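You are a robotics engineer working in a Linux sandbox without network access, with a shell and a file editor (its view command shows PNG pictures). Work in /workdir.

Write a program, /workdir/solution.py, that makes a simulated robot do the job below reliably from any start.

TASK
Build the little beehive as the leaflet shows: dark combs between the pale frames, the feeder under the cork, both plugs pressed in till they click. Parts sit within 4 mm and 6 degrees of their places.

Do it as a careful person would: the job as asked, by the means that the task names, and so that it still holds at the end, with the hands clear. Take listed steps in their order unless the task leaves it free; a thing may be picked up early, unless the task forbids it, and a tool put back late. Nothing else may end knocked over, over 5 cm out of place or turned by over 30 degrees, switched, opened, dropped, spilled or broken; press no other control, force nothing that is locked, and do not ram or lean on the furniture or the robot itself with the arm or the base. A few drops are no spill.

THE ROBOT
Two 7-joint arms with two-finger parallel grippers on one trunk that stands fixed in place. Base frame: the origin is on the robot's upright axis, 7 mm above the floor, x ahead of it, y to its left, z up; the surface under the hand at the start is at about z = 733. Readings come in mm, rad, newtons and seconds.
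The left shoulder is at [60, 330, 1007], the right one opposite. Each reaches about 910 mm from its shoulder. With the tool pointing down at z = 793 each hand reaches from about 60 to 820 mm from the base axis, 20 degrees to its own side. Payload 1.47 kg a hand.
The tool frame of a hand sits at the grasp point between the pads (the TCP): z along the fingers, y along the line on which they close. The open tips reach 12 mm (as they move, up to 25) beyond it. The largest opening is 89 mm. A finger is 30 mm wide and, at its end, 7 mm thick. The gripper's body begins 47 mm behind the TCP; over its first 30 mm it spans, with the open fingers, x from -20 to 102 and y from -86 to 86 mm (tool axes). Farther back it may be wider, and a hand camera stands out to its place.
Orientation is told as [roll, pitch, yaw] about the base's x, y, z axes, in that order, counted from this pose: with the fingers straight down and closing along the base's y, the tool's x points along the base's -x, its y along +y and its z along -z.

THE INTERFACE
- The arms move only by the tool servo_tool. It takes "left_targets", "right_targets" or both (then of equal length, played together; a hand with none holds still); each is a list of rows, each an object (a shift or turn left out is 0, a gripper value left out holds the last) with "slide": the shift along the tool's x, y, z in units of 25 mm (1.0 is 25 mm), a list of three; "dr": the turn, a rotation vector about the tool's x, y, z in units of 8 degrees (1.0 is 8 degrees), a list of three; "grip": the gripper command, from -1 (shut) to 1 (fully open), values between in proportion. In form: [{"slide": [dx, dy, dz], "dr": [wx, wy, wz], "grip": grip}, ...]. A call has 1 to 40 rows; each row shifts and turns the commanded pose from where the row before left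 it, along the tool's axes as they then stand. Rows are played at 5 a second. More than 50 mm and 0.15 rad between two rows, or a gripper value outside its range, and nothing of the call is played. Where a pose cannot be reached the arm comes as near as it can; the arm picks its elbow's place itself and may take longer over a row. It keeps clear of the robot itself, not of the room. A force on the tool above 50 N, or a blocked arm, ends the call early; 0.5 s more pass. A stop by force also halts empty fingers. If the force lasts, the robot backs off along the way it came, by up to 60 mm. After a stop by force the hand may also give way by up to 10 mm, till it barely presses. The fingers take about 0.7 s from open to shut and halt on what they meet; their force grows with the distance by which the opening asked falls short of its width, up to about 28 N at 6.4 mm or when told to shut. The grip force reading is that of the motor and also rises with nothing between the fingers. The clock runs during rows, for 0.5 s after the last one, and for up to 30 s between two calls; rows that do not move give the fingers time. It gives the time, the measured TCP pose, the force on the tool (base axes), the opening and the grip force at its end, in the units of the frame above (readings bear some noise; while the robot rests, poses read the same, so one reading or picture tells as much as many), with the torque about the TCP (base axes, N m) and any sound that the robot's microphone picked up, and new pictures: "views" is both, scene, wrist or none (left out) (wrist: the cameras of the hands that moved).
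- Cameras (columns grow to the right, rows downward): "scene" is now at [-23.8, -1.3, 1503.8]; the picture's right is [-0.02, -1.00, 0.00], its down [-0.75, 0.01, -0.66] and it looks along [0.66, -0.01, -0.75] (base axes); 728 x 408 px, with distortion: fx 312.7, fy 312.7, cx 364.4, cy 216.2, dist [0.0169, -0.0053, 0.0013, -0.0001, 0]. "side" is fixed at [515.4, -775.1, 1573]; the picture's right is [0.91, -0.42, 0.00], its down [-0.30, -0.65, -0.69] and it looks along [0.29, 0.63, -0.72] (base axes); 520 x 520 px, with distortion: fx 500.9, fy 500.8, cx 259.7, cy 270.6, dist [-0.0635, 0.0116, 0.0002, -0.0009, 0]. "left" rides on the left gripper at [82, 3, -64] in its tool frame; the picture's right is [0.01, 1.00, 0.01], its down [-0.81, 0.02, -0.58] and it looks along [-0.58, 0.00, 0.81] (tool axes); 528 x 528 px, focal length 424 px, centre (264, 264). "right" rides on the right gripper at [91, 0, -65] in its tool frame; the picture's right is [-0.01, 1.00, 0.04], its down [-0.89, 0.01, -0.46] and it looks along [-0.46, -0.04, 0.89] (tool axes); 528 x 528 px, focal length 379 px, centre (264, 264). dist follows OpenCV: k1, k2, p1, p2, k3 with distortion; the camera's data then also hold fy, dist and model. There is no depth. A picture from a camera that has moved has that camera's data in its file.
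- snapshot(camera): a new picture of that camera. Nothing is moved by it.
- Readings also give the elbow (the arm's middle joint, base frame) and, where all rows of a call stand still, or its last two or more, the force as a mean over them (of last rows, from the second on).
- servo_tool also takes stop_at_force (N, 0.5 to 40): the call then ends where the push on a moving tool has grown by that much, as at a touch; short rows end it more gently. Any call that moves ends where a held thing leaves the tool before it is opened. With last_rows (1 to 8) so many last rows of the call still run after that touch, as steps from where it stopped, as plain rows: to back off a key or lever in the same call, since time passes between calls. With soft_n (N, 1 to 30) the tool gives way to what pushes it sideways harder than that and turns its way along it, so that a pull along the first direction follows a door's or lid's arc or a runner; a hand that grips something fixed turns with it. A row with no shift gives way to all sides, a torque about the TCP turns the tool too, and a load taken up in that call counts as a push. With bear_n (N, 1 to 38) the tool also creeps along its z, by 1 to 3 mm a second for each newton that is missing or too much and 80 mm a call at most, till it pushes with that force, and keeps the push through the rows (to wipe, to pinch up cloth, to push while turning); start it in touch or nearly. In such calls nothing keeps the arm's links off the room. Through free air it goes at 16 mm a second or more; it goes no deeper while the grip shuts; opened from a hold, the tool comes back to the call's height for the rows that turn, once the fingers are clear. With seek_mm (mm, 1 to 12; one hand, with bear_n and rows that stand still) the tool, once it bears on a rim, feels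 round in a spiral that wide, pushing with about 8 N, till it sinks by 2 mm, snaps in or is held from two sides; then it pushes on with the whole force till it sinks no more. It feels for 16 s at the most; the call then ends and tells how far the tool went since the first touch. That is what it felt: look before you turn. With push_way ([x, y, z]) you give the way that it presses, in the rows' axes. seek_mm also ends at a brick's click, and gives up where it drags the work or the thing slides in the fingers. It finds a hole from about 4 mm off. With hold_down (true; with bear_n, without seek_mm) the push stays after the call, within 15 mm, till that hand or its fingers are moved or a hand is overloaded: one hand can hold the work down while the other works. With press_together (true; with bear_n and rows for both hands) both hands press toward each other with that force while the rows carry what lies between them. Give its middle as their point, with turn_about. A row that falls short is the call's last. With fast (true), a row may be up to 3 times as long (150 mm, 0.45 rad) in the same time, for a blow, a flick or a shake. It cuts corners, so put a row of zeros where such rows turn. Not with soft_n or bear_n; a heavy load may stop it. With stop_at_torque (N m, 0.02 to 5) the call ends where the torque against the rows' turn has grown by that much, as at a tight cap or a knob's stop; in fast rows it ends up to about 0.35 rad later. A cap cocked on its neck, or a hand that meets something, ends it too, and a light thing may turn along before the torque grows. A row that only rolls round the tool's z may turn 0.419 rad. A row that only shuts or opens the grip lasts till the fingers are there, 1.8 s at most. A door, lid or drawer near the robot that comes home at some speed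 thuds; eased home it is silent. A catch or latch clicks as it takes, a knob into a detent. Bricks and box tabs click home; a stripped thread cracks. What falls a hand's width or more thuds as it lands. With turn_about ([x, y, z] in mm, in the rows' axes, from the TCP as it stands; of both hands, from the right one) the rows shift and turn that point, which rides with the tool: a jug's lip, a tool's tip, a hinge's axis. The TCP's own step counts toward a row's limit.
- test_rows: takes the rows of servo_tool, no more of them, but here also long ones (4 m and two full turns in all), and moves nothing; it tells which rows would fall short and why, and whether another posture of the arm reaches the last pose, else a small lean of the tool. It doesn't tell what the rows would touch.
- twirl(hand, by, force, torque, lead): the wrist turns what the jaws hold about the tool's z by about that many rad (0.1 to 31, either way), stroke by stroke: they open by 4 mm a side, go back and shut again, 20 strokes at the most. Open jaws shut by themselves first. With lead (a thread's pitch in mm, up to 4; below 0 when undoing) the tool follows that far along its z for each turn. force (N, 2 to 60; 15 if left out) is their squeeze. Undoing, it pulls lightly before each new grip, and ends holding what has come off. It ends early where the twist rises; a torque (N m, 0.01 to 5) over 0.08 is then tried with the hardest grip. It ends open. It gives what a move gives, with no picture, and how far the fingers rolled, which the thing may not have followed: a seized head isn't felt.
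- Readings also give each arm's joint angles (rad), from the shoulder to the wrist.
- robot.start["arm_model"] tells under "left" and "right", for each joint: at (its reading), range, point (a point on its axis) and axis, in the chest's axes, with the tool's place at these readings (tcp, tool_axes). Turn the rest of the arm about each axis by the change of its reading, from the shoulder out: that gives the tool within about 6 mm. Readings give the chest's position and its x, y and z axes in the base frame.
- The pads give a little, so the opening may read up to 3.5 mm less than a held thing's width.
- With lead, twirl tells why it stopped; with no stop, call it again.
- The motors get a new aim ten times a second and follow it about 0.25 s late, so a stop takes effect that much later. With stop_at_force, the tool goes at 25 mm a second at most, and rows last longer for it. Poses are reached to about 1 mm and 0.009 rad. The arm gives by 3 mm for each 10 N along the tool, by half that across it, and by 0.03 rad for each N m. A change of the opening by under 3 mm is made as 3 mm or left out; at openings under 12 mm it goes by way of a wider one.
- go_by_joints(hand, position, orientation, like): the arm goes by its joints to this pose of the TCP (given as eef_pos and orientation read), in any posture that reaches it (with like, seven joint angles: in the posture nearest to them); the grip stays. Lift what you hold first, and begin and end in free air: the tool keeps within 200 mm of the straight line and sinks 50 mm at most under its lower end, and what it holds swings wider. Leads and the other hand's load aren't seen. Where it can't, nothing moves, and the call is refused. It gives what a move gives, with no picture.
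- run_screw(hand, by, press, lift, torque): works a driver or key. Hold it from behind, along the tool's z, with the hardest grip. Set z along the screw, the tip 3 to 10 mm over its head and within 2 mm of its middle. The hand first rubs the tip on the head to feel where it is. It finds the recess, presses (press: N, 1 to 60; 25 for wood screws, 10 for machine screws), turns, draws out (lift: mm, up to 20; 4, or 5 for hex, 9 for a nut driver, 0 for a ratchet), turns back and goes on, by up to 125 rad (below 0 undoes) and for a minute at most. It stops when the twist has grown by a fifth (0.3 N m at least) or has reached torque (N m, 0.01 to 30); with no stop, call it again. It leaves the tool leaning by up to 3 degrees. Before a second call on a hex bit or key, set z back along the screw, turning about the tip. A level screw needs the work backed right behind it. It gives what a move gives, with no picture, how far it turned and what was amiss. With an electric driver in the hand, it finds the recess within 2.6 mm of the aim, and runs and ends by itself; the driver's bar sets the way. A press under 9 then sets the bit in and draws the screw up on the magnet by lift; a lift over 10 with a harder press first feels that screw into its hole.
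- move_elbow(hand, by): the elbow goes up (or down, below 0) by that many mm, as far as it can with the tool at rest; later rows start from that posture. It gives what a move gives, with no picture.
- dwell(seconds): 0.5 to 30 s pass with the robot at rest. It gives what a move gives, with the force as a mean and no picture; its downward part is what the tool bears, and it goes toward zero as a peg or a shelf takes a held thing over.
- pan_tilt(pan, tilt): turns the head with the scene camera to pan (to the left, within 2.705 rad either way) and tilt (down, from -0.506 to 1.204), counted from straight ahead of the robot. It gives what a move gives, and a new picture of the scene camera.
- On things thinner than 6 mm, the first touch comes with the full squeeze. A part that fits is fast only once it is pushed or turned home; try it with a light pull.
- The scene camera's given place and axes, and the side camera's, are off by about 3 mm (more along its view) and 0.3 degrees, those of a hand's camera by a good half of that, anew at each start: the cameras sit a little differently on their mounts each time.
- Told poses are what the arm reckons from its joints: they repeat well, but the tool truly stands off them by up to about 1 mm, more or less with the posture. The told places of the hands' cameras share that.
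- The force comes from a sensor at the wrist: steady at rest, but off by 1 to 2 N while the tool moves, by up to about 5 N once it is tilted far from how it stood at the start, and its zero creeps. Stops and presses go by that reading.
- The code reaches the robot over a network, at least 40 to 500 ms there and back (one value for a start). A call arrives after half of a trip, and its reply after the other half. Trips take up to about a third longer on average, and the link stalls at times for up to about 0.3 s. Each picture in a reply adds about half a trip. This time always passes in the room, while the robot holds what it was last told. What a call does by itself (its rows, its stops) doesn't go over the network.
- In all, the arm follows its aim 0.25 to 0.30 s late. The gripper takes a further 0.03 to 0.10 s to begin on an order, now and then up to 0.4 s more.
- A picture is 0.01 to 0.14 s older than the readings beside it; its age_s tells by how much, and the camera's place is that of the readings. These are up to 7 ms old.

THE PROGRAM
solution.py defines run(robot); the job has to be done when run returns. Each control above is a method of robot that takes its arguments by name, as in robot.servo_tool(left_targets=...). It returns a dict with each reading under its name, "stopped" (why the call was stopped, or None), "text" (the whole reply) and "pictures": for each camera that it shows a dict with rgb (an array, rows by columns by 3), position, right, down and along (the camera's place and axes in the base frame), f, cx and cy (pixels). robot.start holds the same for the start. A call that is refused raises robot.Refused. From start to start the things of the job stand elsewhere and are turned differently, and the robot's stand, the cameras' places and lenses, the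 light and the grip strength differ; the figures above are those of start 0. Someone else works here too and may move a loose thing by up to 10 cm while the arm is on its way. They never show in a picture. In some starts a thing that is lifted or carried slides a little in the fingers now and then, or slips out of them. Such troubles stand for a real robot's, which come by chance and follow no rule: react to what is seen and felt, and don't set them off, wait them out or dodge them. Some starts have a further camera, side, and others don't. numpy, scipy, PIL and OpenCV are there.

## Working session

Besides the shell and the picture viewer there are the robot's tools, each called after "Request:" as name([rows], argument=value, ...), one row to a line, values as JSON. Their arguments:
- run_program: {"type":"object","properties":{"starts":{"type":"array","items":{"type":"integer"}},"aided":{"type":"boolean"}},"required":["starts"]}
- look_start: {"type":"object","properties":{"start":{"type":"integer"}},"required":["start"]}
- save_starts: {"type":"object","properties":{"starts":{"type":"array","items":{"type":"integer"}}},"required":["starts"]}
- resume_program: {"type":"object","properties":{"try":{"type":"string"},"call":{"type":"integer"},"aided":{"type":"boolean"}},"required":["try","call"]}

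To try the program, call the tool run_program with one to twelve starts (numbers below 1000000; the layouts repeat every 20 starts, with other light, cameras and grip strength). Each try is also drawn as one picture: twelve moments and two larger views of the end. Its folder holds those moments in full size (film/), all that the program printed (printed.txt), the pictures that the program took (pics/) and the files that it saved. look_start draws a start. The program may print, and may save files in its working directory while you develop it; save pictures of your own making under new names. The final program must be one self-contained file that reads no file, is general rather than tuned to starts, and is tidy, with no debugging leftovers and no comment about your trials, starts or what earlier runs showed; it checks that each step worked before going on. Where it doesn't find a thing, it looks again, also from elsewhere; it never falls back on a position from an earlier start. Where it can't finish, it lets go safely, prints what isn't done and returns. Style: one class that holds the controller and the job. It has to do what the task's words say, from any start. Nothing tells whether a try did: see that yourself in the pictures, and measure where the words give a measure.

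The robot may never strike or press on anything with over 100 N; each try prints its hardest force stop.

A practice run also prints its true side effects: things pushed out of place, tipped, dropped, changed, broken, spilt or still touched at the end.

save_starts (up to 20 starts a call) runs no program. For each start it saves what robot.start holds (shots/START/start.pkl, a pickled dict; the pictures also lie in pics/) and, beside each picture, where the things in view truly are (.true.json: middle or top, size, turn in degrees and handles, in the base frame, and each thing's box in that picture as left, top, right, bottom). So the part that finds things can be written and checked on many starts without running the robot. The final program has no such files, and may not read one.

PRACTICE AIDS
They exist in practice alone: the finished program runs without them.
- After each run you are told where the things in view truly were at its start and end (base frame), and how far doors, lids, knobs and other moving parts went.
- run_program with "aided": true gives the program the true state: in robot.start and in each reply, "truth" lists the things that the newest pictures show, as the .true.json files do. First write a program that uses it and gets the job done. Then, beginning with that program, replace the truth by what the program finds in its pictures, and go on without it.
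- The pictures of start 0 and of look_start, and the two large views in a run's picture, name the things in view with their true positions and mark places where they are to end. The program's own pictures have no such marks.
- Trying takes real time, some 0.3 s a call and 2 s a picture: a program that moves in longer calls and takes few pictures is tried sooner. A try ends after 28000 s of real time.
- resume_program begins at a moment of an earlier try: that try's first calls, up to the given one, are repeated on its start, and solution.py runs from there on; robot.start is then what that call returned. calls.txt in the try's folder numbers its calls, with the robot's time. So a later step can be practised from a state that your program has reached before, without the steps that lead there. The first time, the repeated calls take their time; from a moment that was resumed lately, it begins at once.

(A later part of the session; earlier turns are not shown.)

```bash
cd /workdir; ls; ls src dev; wc -l src/*; ls runs | tail -30
```

```text
dev
pics
runs
shots
solution.py
src
start0
v
dev:
L.py
build.sh
cal016.pkl
cal1.py
cal2.py
e1.py
e2.py
e3.py
ed.py
fing.py
fing2.py
lib0.py
meas.pkl
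meas.py
mkstock.py
mont.py
ov.py
show.py
sm.sh
stock
survey_prog.py
t.py
t2.py
trace.py
tune2.py
vis0.py
z1.py
z2.py

src:
10_geometry.py
20_arm.py
25_solids.py
30_parts.py
35_grips.py
40_vision.py
50_builder.py
55_seeing.py
60_moving.py
65_planning.py
70_handling.py
80_job.py
   94 src/10_geometry.py
   94 src/20_arm.py
   48 src/25_solids.py
  161 src/30_parts.py
   74 src/35_grips.py
  196 src/40_vision.py
   36 src/50_builder.py
  255 src/55_seeing.py
  178 src/60_moving.py
  105 src/65_planning.py
  161 src/70_handling.py
  113 src/80_job.py
 1515 total
014_start4
014_start7
015_start1
015_start3
015_start7
016_start0
016_start10
016_start11
016_start13
016_start14
016_start2
016_start5
016_start6
016_start8
016_start9
017_start13
018_start13
019_start13
020_start13
021_start13
022_start13
023_start13
024_start12
024_start15
024_start16
024_start17
024_start18
024_start19
024_start5
024_start8
```

```bash
cd /workdir; cat src/10_geometry.py src/20_arm.py src/25_solids.py src/30_parts.py src/35_grips.py
```

```text
"""Builds the little beehive: floor, body, entrance slide, frames, feeder, crown board, plugs, roof.

Parts are found by fitting edge models to the pictures of the hand cameras. Lengths are in mm, angles
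in rad, and poses are 4 x 4 matrices in the base frame unless a name says otherwise.
"""
import functools
import itertools
from types import SimpleNamespace

import cv2
import numpy as np
from scipy import fft
from scipy.spatial.transform import Rotation

HANDS = ("left", "right")
DEG = np.pi / 180


# ---------------------------------------------------------------- poses

def shift(x=0.0, y=0.0, z=0.0):
    pose = np.eye(4)
    pose[:3, 3] = x, y, z
    return pose


def turn(x=0.0, y=0.0, z=0.0):
    """The turn by a rotation vector."""
    pose = np.eye(4)
    pose[:3, :3] = cv2.Rodrigues(np.array([x, y, z], float))[0]
    return pose


def twist(six):
    return shift(*six[:3]) @ turn(*six[3:6])


def flat(x, y, z, yaw=0.0):
    return shift(x, y, z) @ turn(z=yaw)


def inverse(pose):
    return np.linalg.inv(pose)


def apply(pose, points):
    return np.asarray(points, float) @ pose[:3, :3].T + pose[:3, 3]


def rotvec(pose):
    return Rotation.from_matrix(pose[:3, :3]).as_rotvec()


def yaw_of(pose):
    return np.arctan2(pose[1, 0] - pose[0, 1], pose[0, 0] + pose[1, 1])


def tilt_of(pose):
    return np.arccos(np.clip(pose[2, 2], -1, 1))


def wrap(angle):
    return (angle + np.pi) % (2 * np.pi) - np.pi


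def norm(vectors):
    return np.linalg.norm(vectors, axis=-1)


def apart(first, second):
    """Distance and angle between two poses."""
    return norm(first[:3, 3] - second[:3, 3]), norm(rotvec(inverse(first) @ second))


def between(first, second, share):
    pose = first @ turn(*share * rotvec(inverse(first) @ second))
    pose[:3, 3] += share * (second[:3, 3] - first[:3, 3])
    return pose


def steps_between(first, second, step):
    length, angle = apart(first, second)
    count = int(np.ceil(max(length / step, angle / min(0.11, 0.015 * step), 0.1)))
    return [between(first, second, (k + 1) / count) for k in range(count)]


TOOL_DOWN = np.diag([-1.0, 1.0, -1.0, 1.0])


def pointing(heading, lean=0.0):
    """Tool axes with the camera on the side of `heading` and the fingers leaning out that way."""
    return turn(z=heading + np.pi) @ turn(y=lean) @ TOOL_DOWN


# ---------------------------------------------------------------- arms

def spin(axis, angles):
    """Rotation matrices about y (axis 1) or z (axis 2)."""
    i, j = (axis + 1) % 3, (axis + 2) % 3
    result = np.zeros(np.shape(angles) + (3, 3))
    result[..., axis, axis] = 1
    result[..., i, i] = result[..., j, j] = np.cos(angles)
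    result[..., j, i] = np.sin(angles)
    result[..., i, j] = -np.sin(angles)
    return result


def make_arm(model, chest):
    """The links of an arm, whose joints turn about z and y in turn when all of them read zero."""
    pose, points, signs = np.eye(4), [], []
    for at, point, axis in zip(model["at"], np.array(model["point"]), np.array(model["axis"])):
        points.append(apply(pose, point))
        signs.append(np.sign(np.sum(pose[:3, :3] @ axis)))
        pose = pose @ shift(*point) @ turn(*-at * axis / norm(axis)) @ shift(*-point)
    in_plane = np.array([1.0, 0.0, 1.0])
    return SimpleNamespace(
        shoulder=points[0] + chest, signs=np.array(signs), limits=np.array(model["range"]),
        upper=(points[3] - points[0]) * in_plane, fore=(points[4] - points[3]) * in_plane,
        hand=(apply(pose, model["tcp"]) - points[4]) * in_plane,
        tool=np.round(pose[:3, :3] @ np.array(model["tool_axes"]).T))


def forward(arm, joints):
    """For rows of joint angles: the tool poses, and the middles of balls that cover the arm."""
    angles = np.atleast_2d(joints) * arm.signs
    frames = list(itertools.accumulate((spin(2 - k % 2, angles[:, k]) for k in range(7)), np.matmul))
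    elbow = arm.shoulder + frames[2] @ arm.upper
    bend = elbow + frames[3] @ (arm.fore * [1, 0, 0.2])
    wrist = elbow + frames[3] @ arm.fore
    tools = np.tile(np.eye(4), (len(angles), 1, 1))
    tools[:, :3, :3] = frames[6] @ arm.tool
    tools[:, :3, 3] = wrist + frames[5] @ arm.hand
    balls = [(arm.shoulder + elbow) / 2, elbow] + [bend + (wrist - bend) * k / 4 for k in range(5)]
    balls += [wrist + frames[5] @ [0, side, 0] for side in (-30, 30)]
    balls += [wrist + frames[5] @ (arm.hand * [1, 0, k]) for k in (0, 0.2, 0.4)]
    return tools, np.stack(balls, axis=1)


ARM_BALLS = np.array([70, 75, 60, 52, 52, 55, 52, 50, 50, 52, 48, 48.0])


def postures(arm, tool, margin=0.1):
    """The joint angles that reach a tool pose, with a cost for each, the easiest first."""
    q7 = np.tile(np.arange(-3.0, 3.0, 0.025), 2)
    branch = np.repeat([1, -1], len(q7) // 2)
    frame6 = tool[:3, :3] @ arm.tool.T @ spin(2, -q7)
    reach = tool[:3, 3] - frame6 @ arm.hand - arm.shoulder
    upper, fore = norm(arm.upper), norm(arm.fore)
    cosine = (norm(reach) ** 2 - upper ** 2 - fore ** 2) / (2 * upper * fore)
    bend = np.arccos(np.clip(cosine, -1, 1))
    q4 = bend + np.arctan2(arm.upper[0], arm.upper[2]) - np.arctan2(arm.fore[0], arm.fore[2])
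    in4 = spin(1, -q4) @ arm.upper + arm.fore
    in6 = np.einsum("nij,ni->nj", frame6, reach)
    ratio = in4[:, 2] / np.hypot(in6[:, 0], in6[:, 2])
    q6 = branch * np.arccos(np.clip(ratio, -1, 1)) - np.arctan2(in6[:, 0], in6[:, 2])
    in5 = np.einsum("nij,nj->ni", spin(1, q6), in6)
    q5 = np.arctan2(0, in4[:, 0]) - np.arctan2(in5[:, 1], in5[:, 0])
    frame3 = frame6 @ spin(1, -q6) @ spin(2, -q5) @ spin(1, -q4)
    q1 = np.arctan2(frame3[:, 1, 2], frame3[:, 0, 2])
    q2 = np.arccos(np.clip(frame3[:, 2, 2], -1, 1))
    q3 = np.arctan2(frame3[:, 2, 1], -frame3[:, 2, 0])
    back = np.abs(q3) > np.pi / 2
    q1, q2, q3 = q1 + np.pi * back, np.where(back, -q2, q2), q3 + np.pi * back
    joints = wrap(np.stack([q1, q2, q3, q4, q5, q6, q7], axis=1)) * arm.signs
    room = np.minimum(joints - arm.limits[:, 0], arm.limits[:, 1] - joints).min(axis=1)
    swivel = np.arcsin(np.clip(frame3[:, 2, 1], -1, 1))
    level = np.cross([0, 0, 1], reach)
    elbow_up = np.sum(frame3[:, :, 1] * level, axis=1) / norm(level)
    cost = (swivel ** 2 + 2 * (1 - elbow_up) + 0.25 * joints[:, 4] ** 2 + 0.15 * joints[:, 2] ** 2
            + 12 * np.maximum(0.45 - room, 0) ** 2 + 6 * np.maximum(0.7 - bend, 0) ** 2)
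    good = np.flatnonzero((bend > 2 * margin) & (np.abs(ratio) < 1) & (room > margin) & (elbow_up > 0.2))
    order = good[np.argsort(cost[good])]
    return joints[order], cost[order]


def follow(arm, joints, tools):
    """The postures in which an arm passes through tool poses by the least change of its joints."""
    path = []
    for tool in tools:
        for _ in range(2):
            poses = forward(arm, joints + 1e-4 * np.eye(8, 7, -1))[0]
            errors = np.c_[(tool - poses)[:, :3, 3] / 300,
                           Rotation.from_matrix((tool @ inverse(poses))[:, :3, :3]).as_rotvec()]
            slopes = (errors[0] - errors[1:]) / 1e-4
            joints = joints + slopes @ np.linalg.solve(slopes.T @ slopes + 1e-3 * np.eye(6), errors[0])
        path.append(joints)


# ---------------------------------------------------------------- solids made of boxes

def unhidden(eye, points, solids):
    """Which points the eye sees past the solids, each a pose and its boxes."""
    def crossed(start, rays, boxes):
        ends = (boxes[:, :, :, None] - start[:, None]) / (rays.T + 1e-9)
        enter, leave = ends.min(axis=1).max(axis=1), ends.max(axis=1).min(axis=1)
        return ((enter < leave) & (enter < 1) & (leave > 0)).any(axis=0)

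    seen = np.ones(len(points), bool)
    for pose, boxes in solids:
        back = np.linalg.inv(pose)
        start, rays = apply(back, eye), (points - eye) @ back[:3, :3].T
        near = seen & crossed(start, rays, bounds(boxes)[None])
        if near.any():
            seen[near] = ~crossed(start, rays[near], boxes + [[0.3], [-0.3]])
    return seen


def bounds(boxes):
    return np.array([boxes[:, 0].min(axis=0), boxes[:, 1].max(axis=0)])


def corners_of(boxes):
    return np.array(list(itertools.product(*bounds(boxes).T)))


def separation(poses, boxes, other_pose, other_boxes):
    """For each of a solid's poses, at least how far it stays from another solid (below zero: overlap)."""
    relative = inverse(other_pose) @ np.reshape(poses, (-1, 4, 4))
    own = relative[:, :3, :3].transpose(0, 2, 1)
    crossed = np.cross(own[:, :, None], np.eye(3)).reshape(-1, 9, 3) + 1e-9
    axes = np.hstack([own, np.broadcast_to(np.eye(3), own.shape), crossed / norm(crossed)[..., None]])
    axes = axes.transpose(0, 2, 1)
    middles = (boxes.mean(axis=1) @ own + relative[:, None, :3, 3]) @ axes
    radii = (boxes[:, 1] - boxes[:, 0]) / 2 @ np.abs(own @ axes)
    other_middles = other_boxes.mean(axis=1) @ axes
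    other_radii = (other_boxes[:, 1] - other_boxes[:, 0]) / 2 @ np.abs(axes)
    gaps = np.abs(middles[:, :, None] - other_middles[:, None]) - radii[:, :, None] - other_radii[:, None]
    return gaps.max(axis=3).min(axis=(1, 2))


def distance(points, pose, boxes):
    """How far points lie outside a solid."""
    local = apply(inverse(pose), points)[..., None, :]
    return norm(local - np.clip(local, boxes[:, 0], boxes[:, 1])).min(axis=-1)


# ---------------------------------------------------------------- shapes
# Each shape has its origin in the middle of its underside. The hive's front is at -y.
# The sizes are nominal: the kit's own scale is measured.

def blocks(x, y, z, mirror=""):
    """Boxes (low and high corner) from three ranges; one number stands for a range about zero."""
    box = np.array([(-span, span) if np.isscalar(span) else span for span in (x, y, z)], float).T
    signs = itertools.product((1, -1)[:1 + ("x" in mirror)], (1, -1)[:1 + ("y" in mirror)], (1,))
    return [np.sort(box * sign, axis=0) for sign in signs]


def line(start, end, step=8.0):
    """Pieces of an edge: rows of a middle and a vector along the piece."""
    start, span = np.array(start, float), np.subtract(end, start)
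    count = max(2, round(norm(span) / step))
    return [np.r_[start + span * (k + 0.5) / count, span / count] for k in range(count)]


def circle(x, z, radius, count=24):
    angles = np.arange(count) * 2 * np.pi / count
    piece = np.pi * radius / count
    return [np.array([x + radius * c, radius * s, z, -piece * s, piece * c, 0])
            for c, s in zip(np.cos(angles), np.sin(angles))]


def outline(boxes, step=8.0):
    """The pieces of the edges that a solid made of these boxes has."""
    solid, pieces = np.array(boxes), {}
    for box, axis, sides in itertools.product(solid, range(3), itertools.product((0, 1), repeat=2)):
        across = [(axis + 1) % 3, (axis + 2) % 3]
        ends = box.copy()
        ends[:, across] = box[sides, across]
        around = np.zeros((4, 1, 3))
        around[:, 0, across] = list(itertools.product((-0.2, 0.2), repeat=2))
        for piece in line(*ends, step) if norm(ends[1] - ends[0]) > 4 else ():
            probes = piece[:3] + around
            if ((probes > solid[:, 0]) & (probes < solid[:, 1])).all(axis=2).any(axis=1).sum() % 2:
                pieces[(axis,) + tuple(np.round(piece[:3] / np.where(piece[3:], 2.5, 0.5)))] = piece
    return list(pieces.values())


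def shape(boxes, marks=(), step=8.0, symmetry=1):
    """A solid of boxes, with further edges marked on it."""
    return SimpleNamespace(boxes=np.array(boxes), edges=np.array(outline(boxes, step) + list(marks)),
                           profile=(), symmetry=symmetry)


def turned(*profile):
    """A round solid, from the radius and height of its profile's corners."""
    boxes = [box for (wide, bottom), (narrow, top) in zip(profile, profile[1:]) if top > bottom + 3
             for angle in np.radians([15, 35, 55, 75])
             for box in blocks(*min(wide, narrow) * np.array([np.cos(angle), np.sin(angle)]), (bottom, top))]
    return SimpleNamespace(boxes=np.array(boxes), edges=np.zeros((0, 6)),
                           profile=np.array([(0, 0), *profile, (0, profile[-1][1])]), symmetry=0)


def resized(form, scale):
    return SimpleNamespace(boxes=form.boxes * scale, edges=form.edges * scale,
                           profile=np.multiply(form.profile, scale), symmetry=form.symmetry)


def edges_from(form, eye):
    """The pieces of a shape's edges and outlines that face an eye, which is given in the shape's axes."""
    edges = [form.edges]
    for before, here, after in zip(form.profile, form.profile[1:], form.profile[2:]):
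        ring = np.array(circle(0, here[1], here[0], 32))
        sight = np.c_[ring[:, :2] @ eye[:2] / here[0], np.full(len(ring), eye[2])] - here
        normals = np.array([here - before, after - here])[:, ::-1] * [1, -1]
        edges.append(ring[(sight @ normals.T > 0).any(axis=1)])
        if here[0] == after[0] < norm(eye[:2]):
            for side in (-1, 1):
                around = turn(z=np.arctan2(eye[1], eye[0]) + side * np.arccos(here[0] / norm(eye[:2])))
                edges.append(line(*apply(around, np.insert([here, after], 1, 0, axis=1)), 1.5))
    edges = np.vstack(edges)
    return edges[unhidden(eye, edges[:, :3], [(np.eye(4), form.boxes)])]


FLOOR_TOP, CLEAT_X, CLEAT_TOP, SEAT_Y = 21.4, 100.0, 29.6, 15.0
RIM_TOP, LEDGE_TOP, REBATE_TOP, WALL_X, WALL_Y = 118.2, 112.2, 102.0, 111.8, 73.2
SLOT_PITCH, RACK_PITCH, FRAME_TOP, LUG = 34.6, 45.43, 99.0, 9.0
RAIL_TOP, GROOVE_Y, GUIDE_TOP, SLIDE_TOP = 105.4, -83.05, 29.5, 56.8
CROWN_TOP, BATTEN_X, BATTEN_TOP, CORK_X = 5.1, 44.5, 18.9, 86.4
PLUG_STEM, CORK_STEM = 12.3, 7.1
ROOF_TOP, HANDLE_TOP, ROOF_SKIRT = 44.5, 67.0, 15.0
RACK_SEATS = [shift((k - 2.5) * RACK_PITCH, 0, RAIL_TOP + LUG - FRAME_TOP) for k in range(6)]


def make_shapes():
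    teeth = [box for k in range(4) for box in
             blocks((k * SLOT_PITCH - 5.5, k * SLOT_PITCH + 5.5), (67.1, 74), (100, 112), "xy")]
    body = (blocks(117.8, (73.1, 79.4), (100, RIM_TOP), "y") + blocks(117.8, (67.1, 79.4), (9, REBATE_TOP), "y")
            + blocks((111.7, 117.8), 79.4, (100, RIM_TOP), "x") + blocks((105.8, 117.8), 79.4, (0, LEDGE_TOP), "x")
            + blocks(110, (67.1, 79.4), (0, 12)) + blocks((20, 110), (-79.4, -67.1), (0, 12), "x")
            + blocks((30.7, 36.7), (-86.9, -79), (0, GUIDE_TOP), "x")
            + blocks((24.5, 36.7), (-89.6, -86.7), (0, 26.7), "x") + teeth)
    bar = blocks(9.5, 72.2, (FRAME_TOP - LUG, FRAME_TOP))
    frame = bar + blocks(8, (53.9, 59.1), (0, 95), "y") + blocks(8, 59.1, (0, 6)) + blocks(5, 55, (3, 95))
    feeder = (blocks(9.5, (47.5, 72.1), (FRAME_TOP - LUG, FRAME_TOP), "y") + blocks(12.9, 59, (0, 87.6))
              + blocks((6.5, 9.5), 59, (85, FRAME_TOP), "x") + blocks(9.5, (47.5, 59), (85, FRAME_TOP), "y"))

    def seams(at):
        return [piece for y in (-at, at) for piece in line((-9.5, y, FRAME_TOP), (9.5, y, FRAME_TOP), 4)]

    rack = (blocks(140.5, 79, (0, 5)) + blocks(138.4, (64.8, 77), (89, 103.5), "y")
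            + blocks((122.8, 138.4), (64.8, 77), (0, 100), "xy"))
    return dict(
        floor=shape(blocks(117.0, 93.7, (0, 19.5)) + blocks((95.3, 104.7), (-50, 80), (FLOOR_TOP, 27.3), "x")),
        body=shape(body),
        slide=shape(blocks(29.75, 3, (0, SLIDE_TOP)), step=4, symmetry=2),
        pale=shape(frame, step=5, symmetry=2),
        dark=shape(frame, seams(60.8), step=5, symmetry=2),
        feeder=shape(feeder, seams(59), step=5, symmetry=2),
        crown=shape(blocks(110.8, 72.4, (0, CROWN_TOP)) + blocks((38.7, 50.2), 49.1, (1, BATTEN_TOP), "x"),
                    circle(0, CROWN_TOP, 6.7) + circle(CORK_X, CROWN_TOP, 12.1)),
        plug=turned((5.2, 0), (6.4, 1.5), (6.4, PLUG_STEM), (10.8, PLUG_STEM), (10.8, 22.9), (9.5, 24.5)),
        cork=turned((10.8, 0), (11.9, 1.5), (11.9, CORK_STEM), (16.9, CORK_STEM), (16.9, 16.5), (15.4, 18.5)),
        roof=shape(blocks(128, 89.3, (40, ROOF_TOP)) + blocks(127, 88.2, (0, 42))
                   + blocks(43.6, 8.5, (42, 65.6)), symmetry=2),
        rack=shape(rack, symmetry=2),
        full_rack=shape(rack + [box + seat[:3, 3] for seat in RACK_SEATS for box in bar], symmetry=2),
        leaflet=shape(blocks((0, 340), 212, (-60, 2)), step=100),
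        holder=shape(blocks((-124.3, 43.6), 21.4, (0, 13.2)), circle(-99, 13.2, 12.5), step=5))


SHAPES = make_shapes()


def tip_of(gap):
    """How far the finger tips reach beyond the TCP."""
    return np.interp(gap, [0, 20, 40, 60, 89], [24.1, 24.9, 23.7, 20.7, 12.1])


def finger_boxes(gap):
    tip, side = tip_of(gap), gap / 2
    return np.array(blocks(15.5, (side, side + 7), (tip - 40, tip - 2.5), "y")
                    + blocks(13, (side, side + 7), (tip - 5, tip), "y")
                    + blocks(8.5, (side, side + 14.5), (tip - 45, tip - 9.5), "y")
                    + blocks(13, (side - 2, side + 20), (tip - 58, tip - 40), "y"))


def finger_marks():
    """The outline of the wide open fingers as the hand's camera sees it, in the tool's axes."""
    ends = (((-10.5, 44.4, 10.6), (11.5, 44.4, 10.6)), ((-14.5, 44.4, -19), (-14.5, 44.4, 7.5)),
            ((15.75, 51.35, 2), (15.75, 51.35, 9)), ((15.75, 47, 9.7), (15.75, 50.4, 9.7)),
            ((9.05, 57.4, -24), (9.05, 57.4, -2.5)))
    marks = [piece for pair in ends for side in (-1, 1) for piece in line(*np.multiply(pair, [1, side, 1]), 3)]
    return shape(blocks(1, 1, (-101, -100)), marks)


def gripper_boxes(gap, camera):
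    return np.array([*finger_boxes(gap), *blocks(15, 55 + 0.37 * gap, (-75, -36)), *blocks(21, 55, (-80, -45)),
                     *blocks(38, 55, (-190, -75)), *blocks((-52, 0), 18, (-115, -67)),
                     *blocks((0, camera[0]), 8, (-140, camera[2] - 10)), camera + [[-18, -24, -36], [30, 24, 10]]])


# Tests on the two colour contrasts: red against green, and yellow against blue.
TINTS = dict(slide=lambda red, yellow: (red < -0.12) & (yellow < 0.05),
             feeder=lambda red, yellow: (red < -0.15) & (yellow > -0.25),
             plug=lambda red, yellow: red - 0.5 * yellow > 0.6)


# ---------------------------------------------------------------- the leaflet's steps, and how to hold each part

def slot(number):
    """A frame's place in the body, a little toward the middle so that a finger fits beside an outer one."""
    return shift((number - 2.5) * SLOT_PITCH * 0.99, 0, REBATE_TOP + LUG - FRAME_TOP)


# In the leaflet's order: each part with the part that takes it, and its place there.
STEPS = {
    "body": ("floor", shift(0, SEAT_Y, FLOOR_TOP)),
    "slide": ("body", shift(0, GROOVE_Y, 0)),
    "pale 1": ("body", slot(0)),
    "dark 1": ("body", slot(1)),
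    "dark 2": ("body", slot(2)),
    "dark 3": ("body", slot(3)),
    "pale 2": ("body", slot(4)),
    "feeder": ("body", slot(5)),
    "crown": ("body", shift(0, 0, LEDGE_TOP)),
    "plug": ("crown", shift(0, 0, CROWN_TOP - PLUG_STEM)),
    "cork": ("crown", shift(CORK_X, 0, CROWN_TOP - CORK_STEM)),
    "roof": ("body", shift(0, 0, RIM_TOP - ROOF_SKIRT)),
}
FRAMES, PLUGS = ("pale", "dark", "feeder"), ("plug", "cork")

# How far a part comes straight up to be free, and how far over its seat it meets the tight fit.
RISE = dict(floor=45, body=55, slide=60, crown=40, plug=50, cork=50, roof=50, **dict.fromkeys(FRAMES, 125))
ENTRY = dict(body=CLEAT_TOP - FLOOR_TOP, slide=GUIDE_TOP, crown=RIM_TOP - LEDGE_TOP, plug=PLUG_STEM, cork=CORK_STEM,
             roof=ROOF_SKIRT, **dict.fromkeys(FRAMES, RIM_TOP - REBATE_TOP))


def search_pattern(kind):
    """The shifts at which a part is tried on its seat, as far apart as its play there allows."""
    steps = dict(body=(1.5, 2.5), slide=(1.3, 0.9), roof=(2.5, 2.5), **dict.fromkeys(FRAMES, (3.0, 1.2)))
    grid = np.multiply(list(itertools.product(range(-3, 4), repeat=2)), steps.get(kind, (1.0, 1.0)))
    return [np.eye(4)] + [shift(*point) for point in sorted(grid, key=norm)[:21]]


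def pinch(point, heading, lean, depth, width, play, cost=0.0):
    """A grip on what ends at `point` on top, the fingers reaching `depth` below it and opening by `play`."""
    tool = pointing(heading * DEG, lean * DEG)
    corner = 4 + 9 * np.cos(lean * DEG) + 11.5 * abs(np.sin(lean * DEG))
    tool = shift(*point) @ shift(z=corner - depth) @ tool @ shift(z=13 - tip_of(width))
    return SimpleNamespace(tool=tool, width=width, opening=width + play, cost=cost + (lean / 45) ** 2 + (lean < 0))


def grips_for(kind, s):
    """The ways to hold an upright part of a kit of scale s."""
    leans = (0, 15, 25, 35, 45, 55, -12)
    if kind == "floor":
        return [pinch((side * CLEAT_X * s, SEAT_Y * s, CLEAT_TOP * s), heading, lean, 8.2 * s, 10 * s, 24)
                for side in (-1, 1) for heading in (-90, 90) for lean in leans]
    if kind == "body":
        walls = [((x, side * WALL_Y * s), heading, abs(x) / 12)
                 for side in (-1, 1) for heading in (0, 180) for x in (0, -25, 25)]
        walls += [((side * WALL_X * s, 0), heading, 2.5) for side in (-1, 1) for heading in (-90, 90)]
        return [pinch((*place, RIM_TOP * s), heading, lean, min(38, 52 - lean / 2), 12.2 * s, 22, cost)
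                for place, heading, cost in walls for lean in leans]
    if kind == "slide":
        return [pinch((0, side * (16.7 - 2.2 * s), SLIDE_TOP * s), 90 * side, -8, 21 * s, 59.5 * s, 12, side / 2)
                for side in (-1, 1)]
    if kind in FRAMES:
        return [pinch((0, 0, FRAME_TOP * s), heading, lean, 8.5 if kind == "feeder" else 13, 19 * s, 11, abs(lean) / 8)
                for heading in (-90, 90) for lean in (0, 6, 12, 20, 30)]
    if kind == "crown":
        return [pinch((side * BATTEN_X * s, y, BATTEN_TOP * s), heading, lean, 12 * s, 11.5 * s, 22, abs(y) / 15)
                for side in (-1, 1) for y in (0, -30, 30) for heading in (-90, 90) for lean in leans]
    if kind == "roof":
        return [pinch((x, 0, HANDLE_TOP * s), heading, lean, 20 * s, 17.6 * s, 22, abs(x) / 8)
                for x in (0, -20, 20) for heading in (0, 180) for lean in leans]
    radius, top = SHAPES[kind].profile.max(axis=0) * s
    return [pinch((0, 0, top), heading, lean, top - ENTRY[kind] * s - 1.8, 2 * radius, 13, lean / 6)
            for heading in range(0, 360, 15) for lean in (0, 20, 35, 50)]
```

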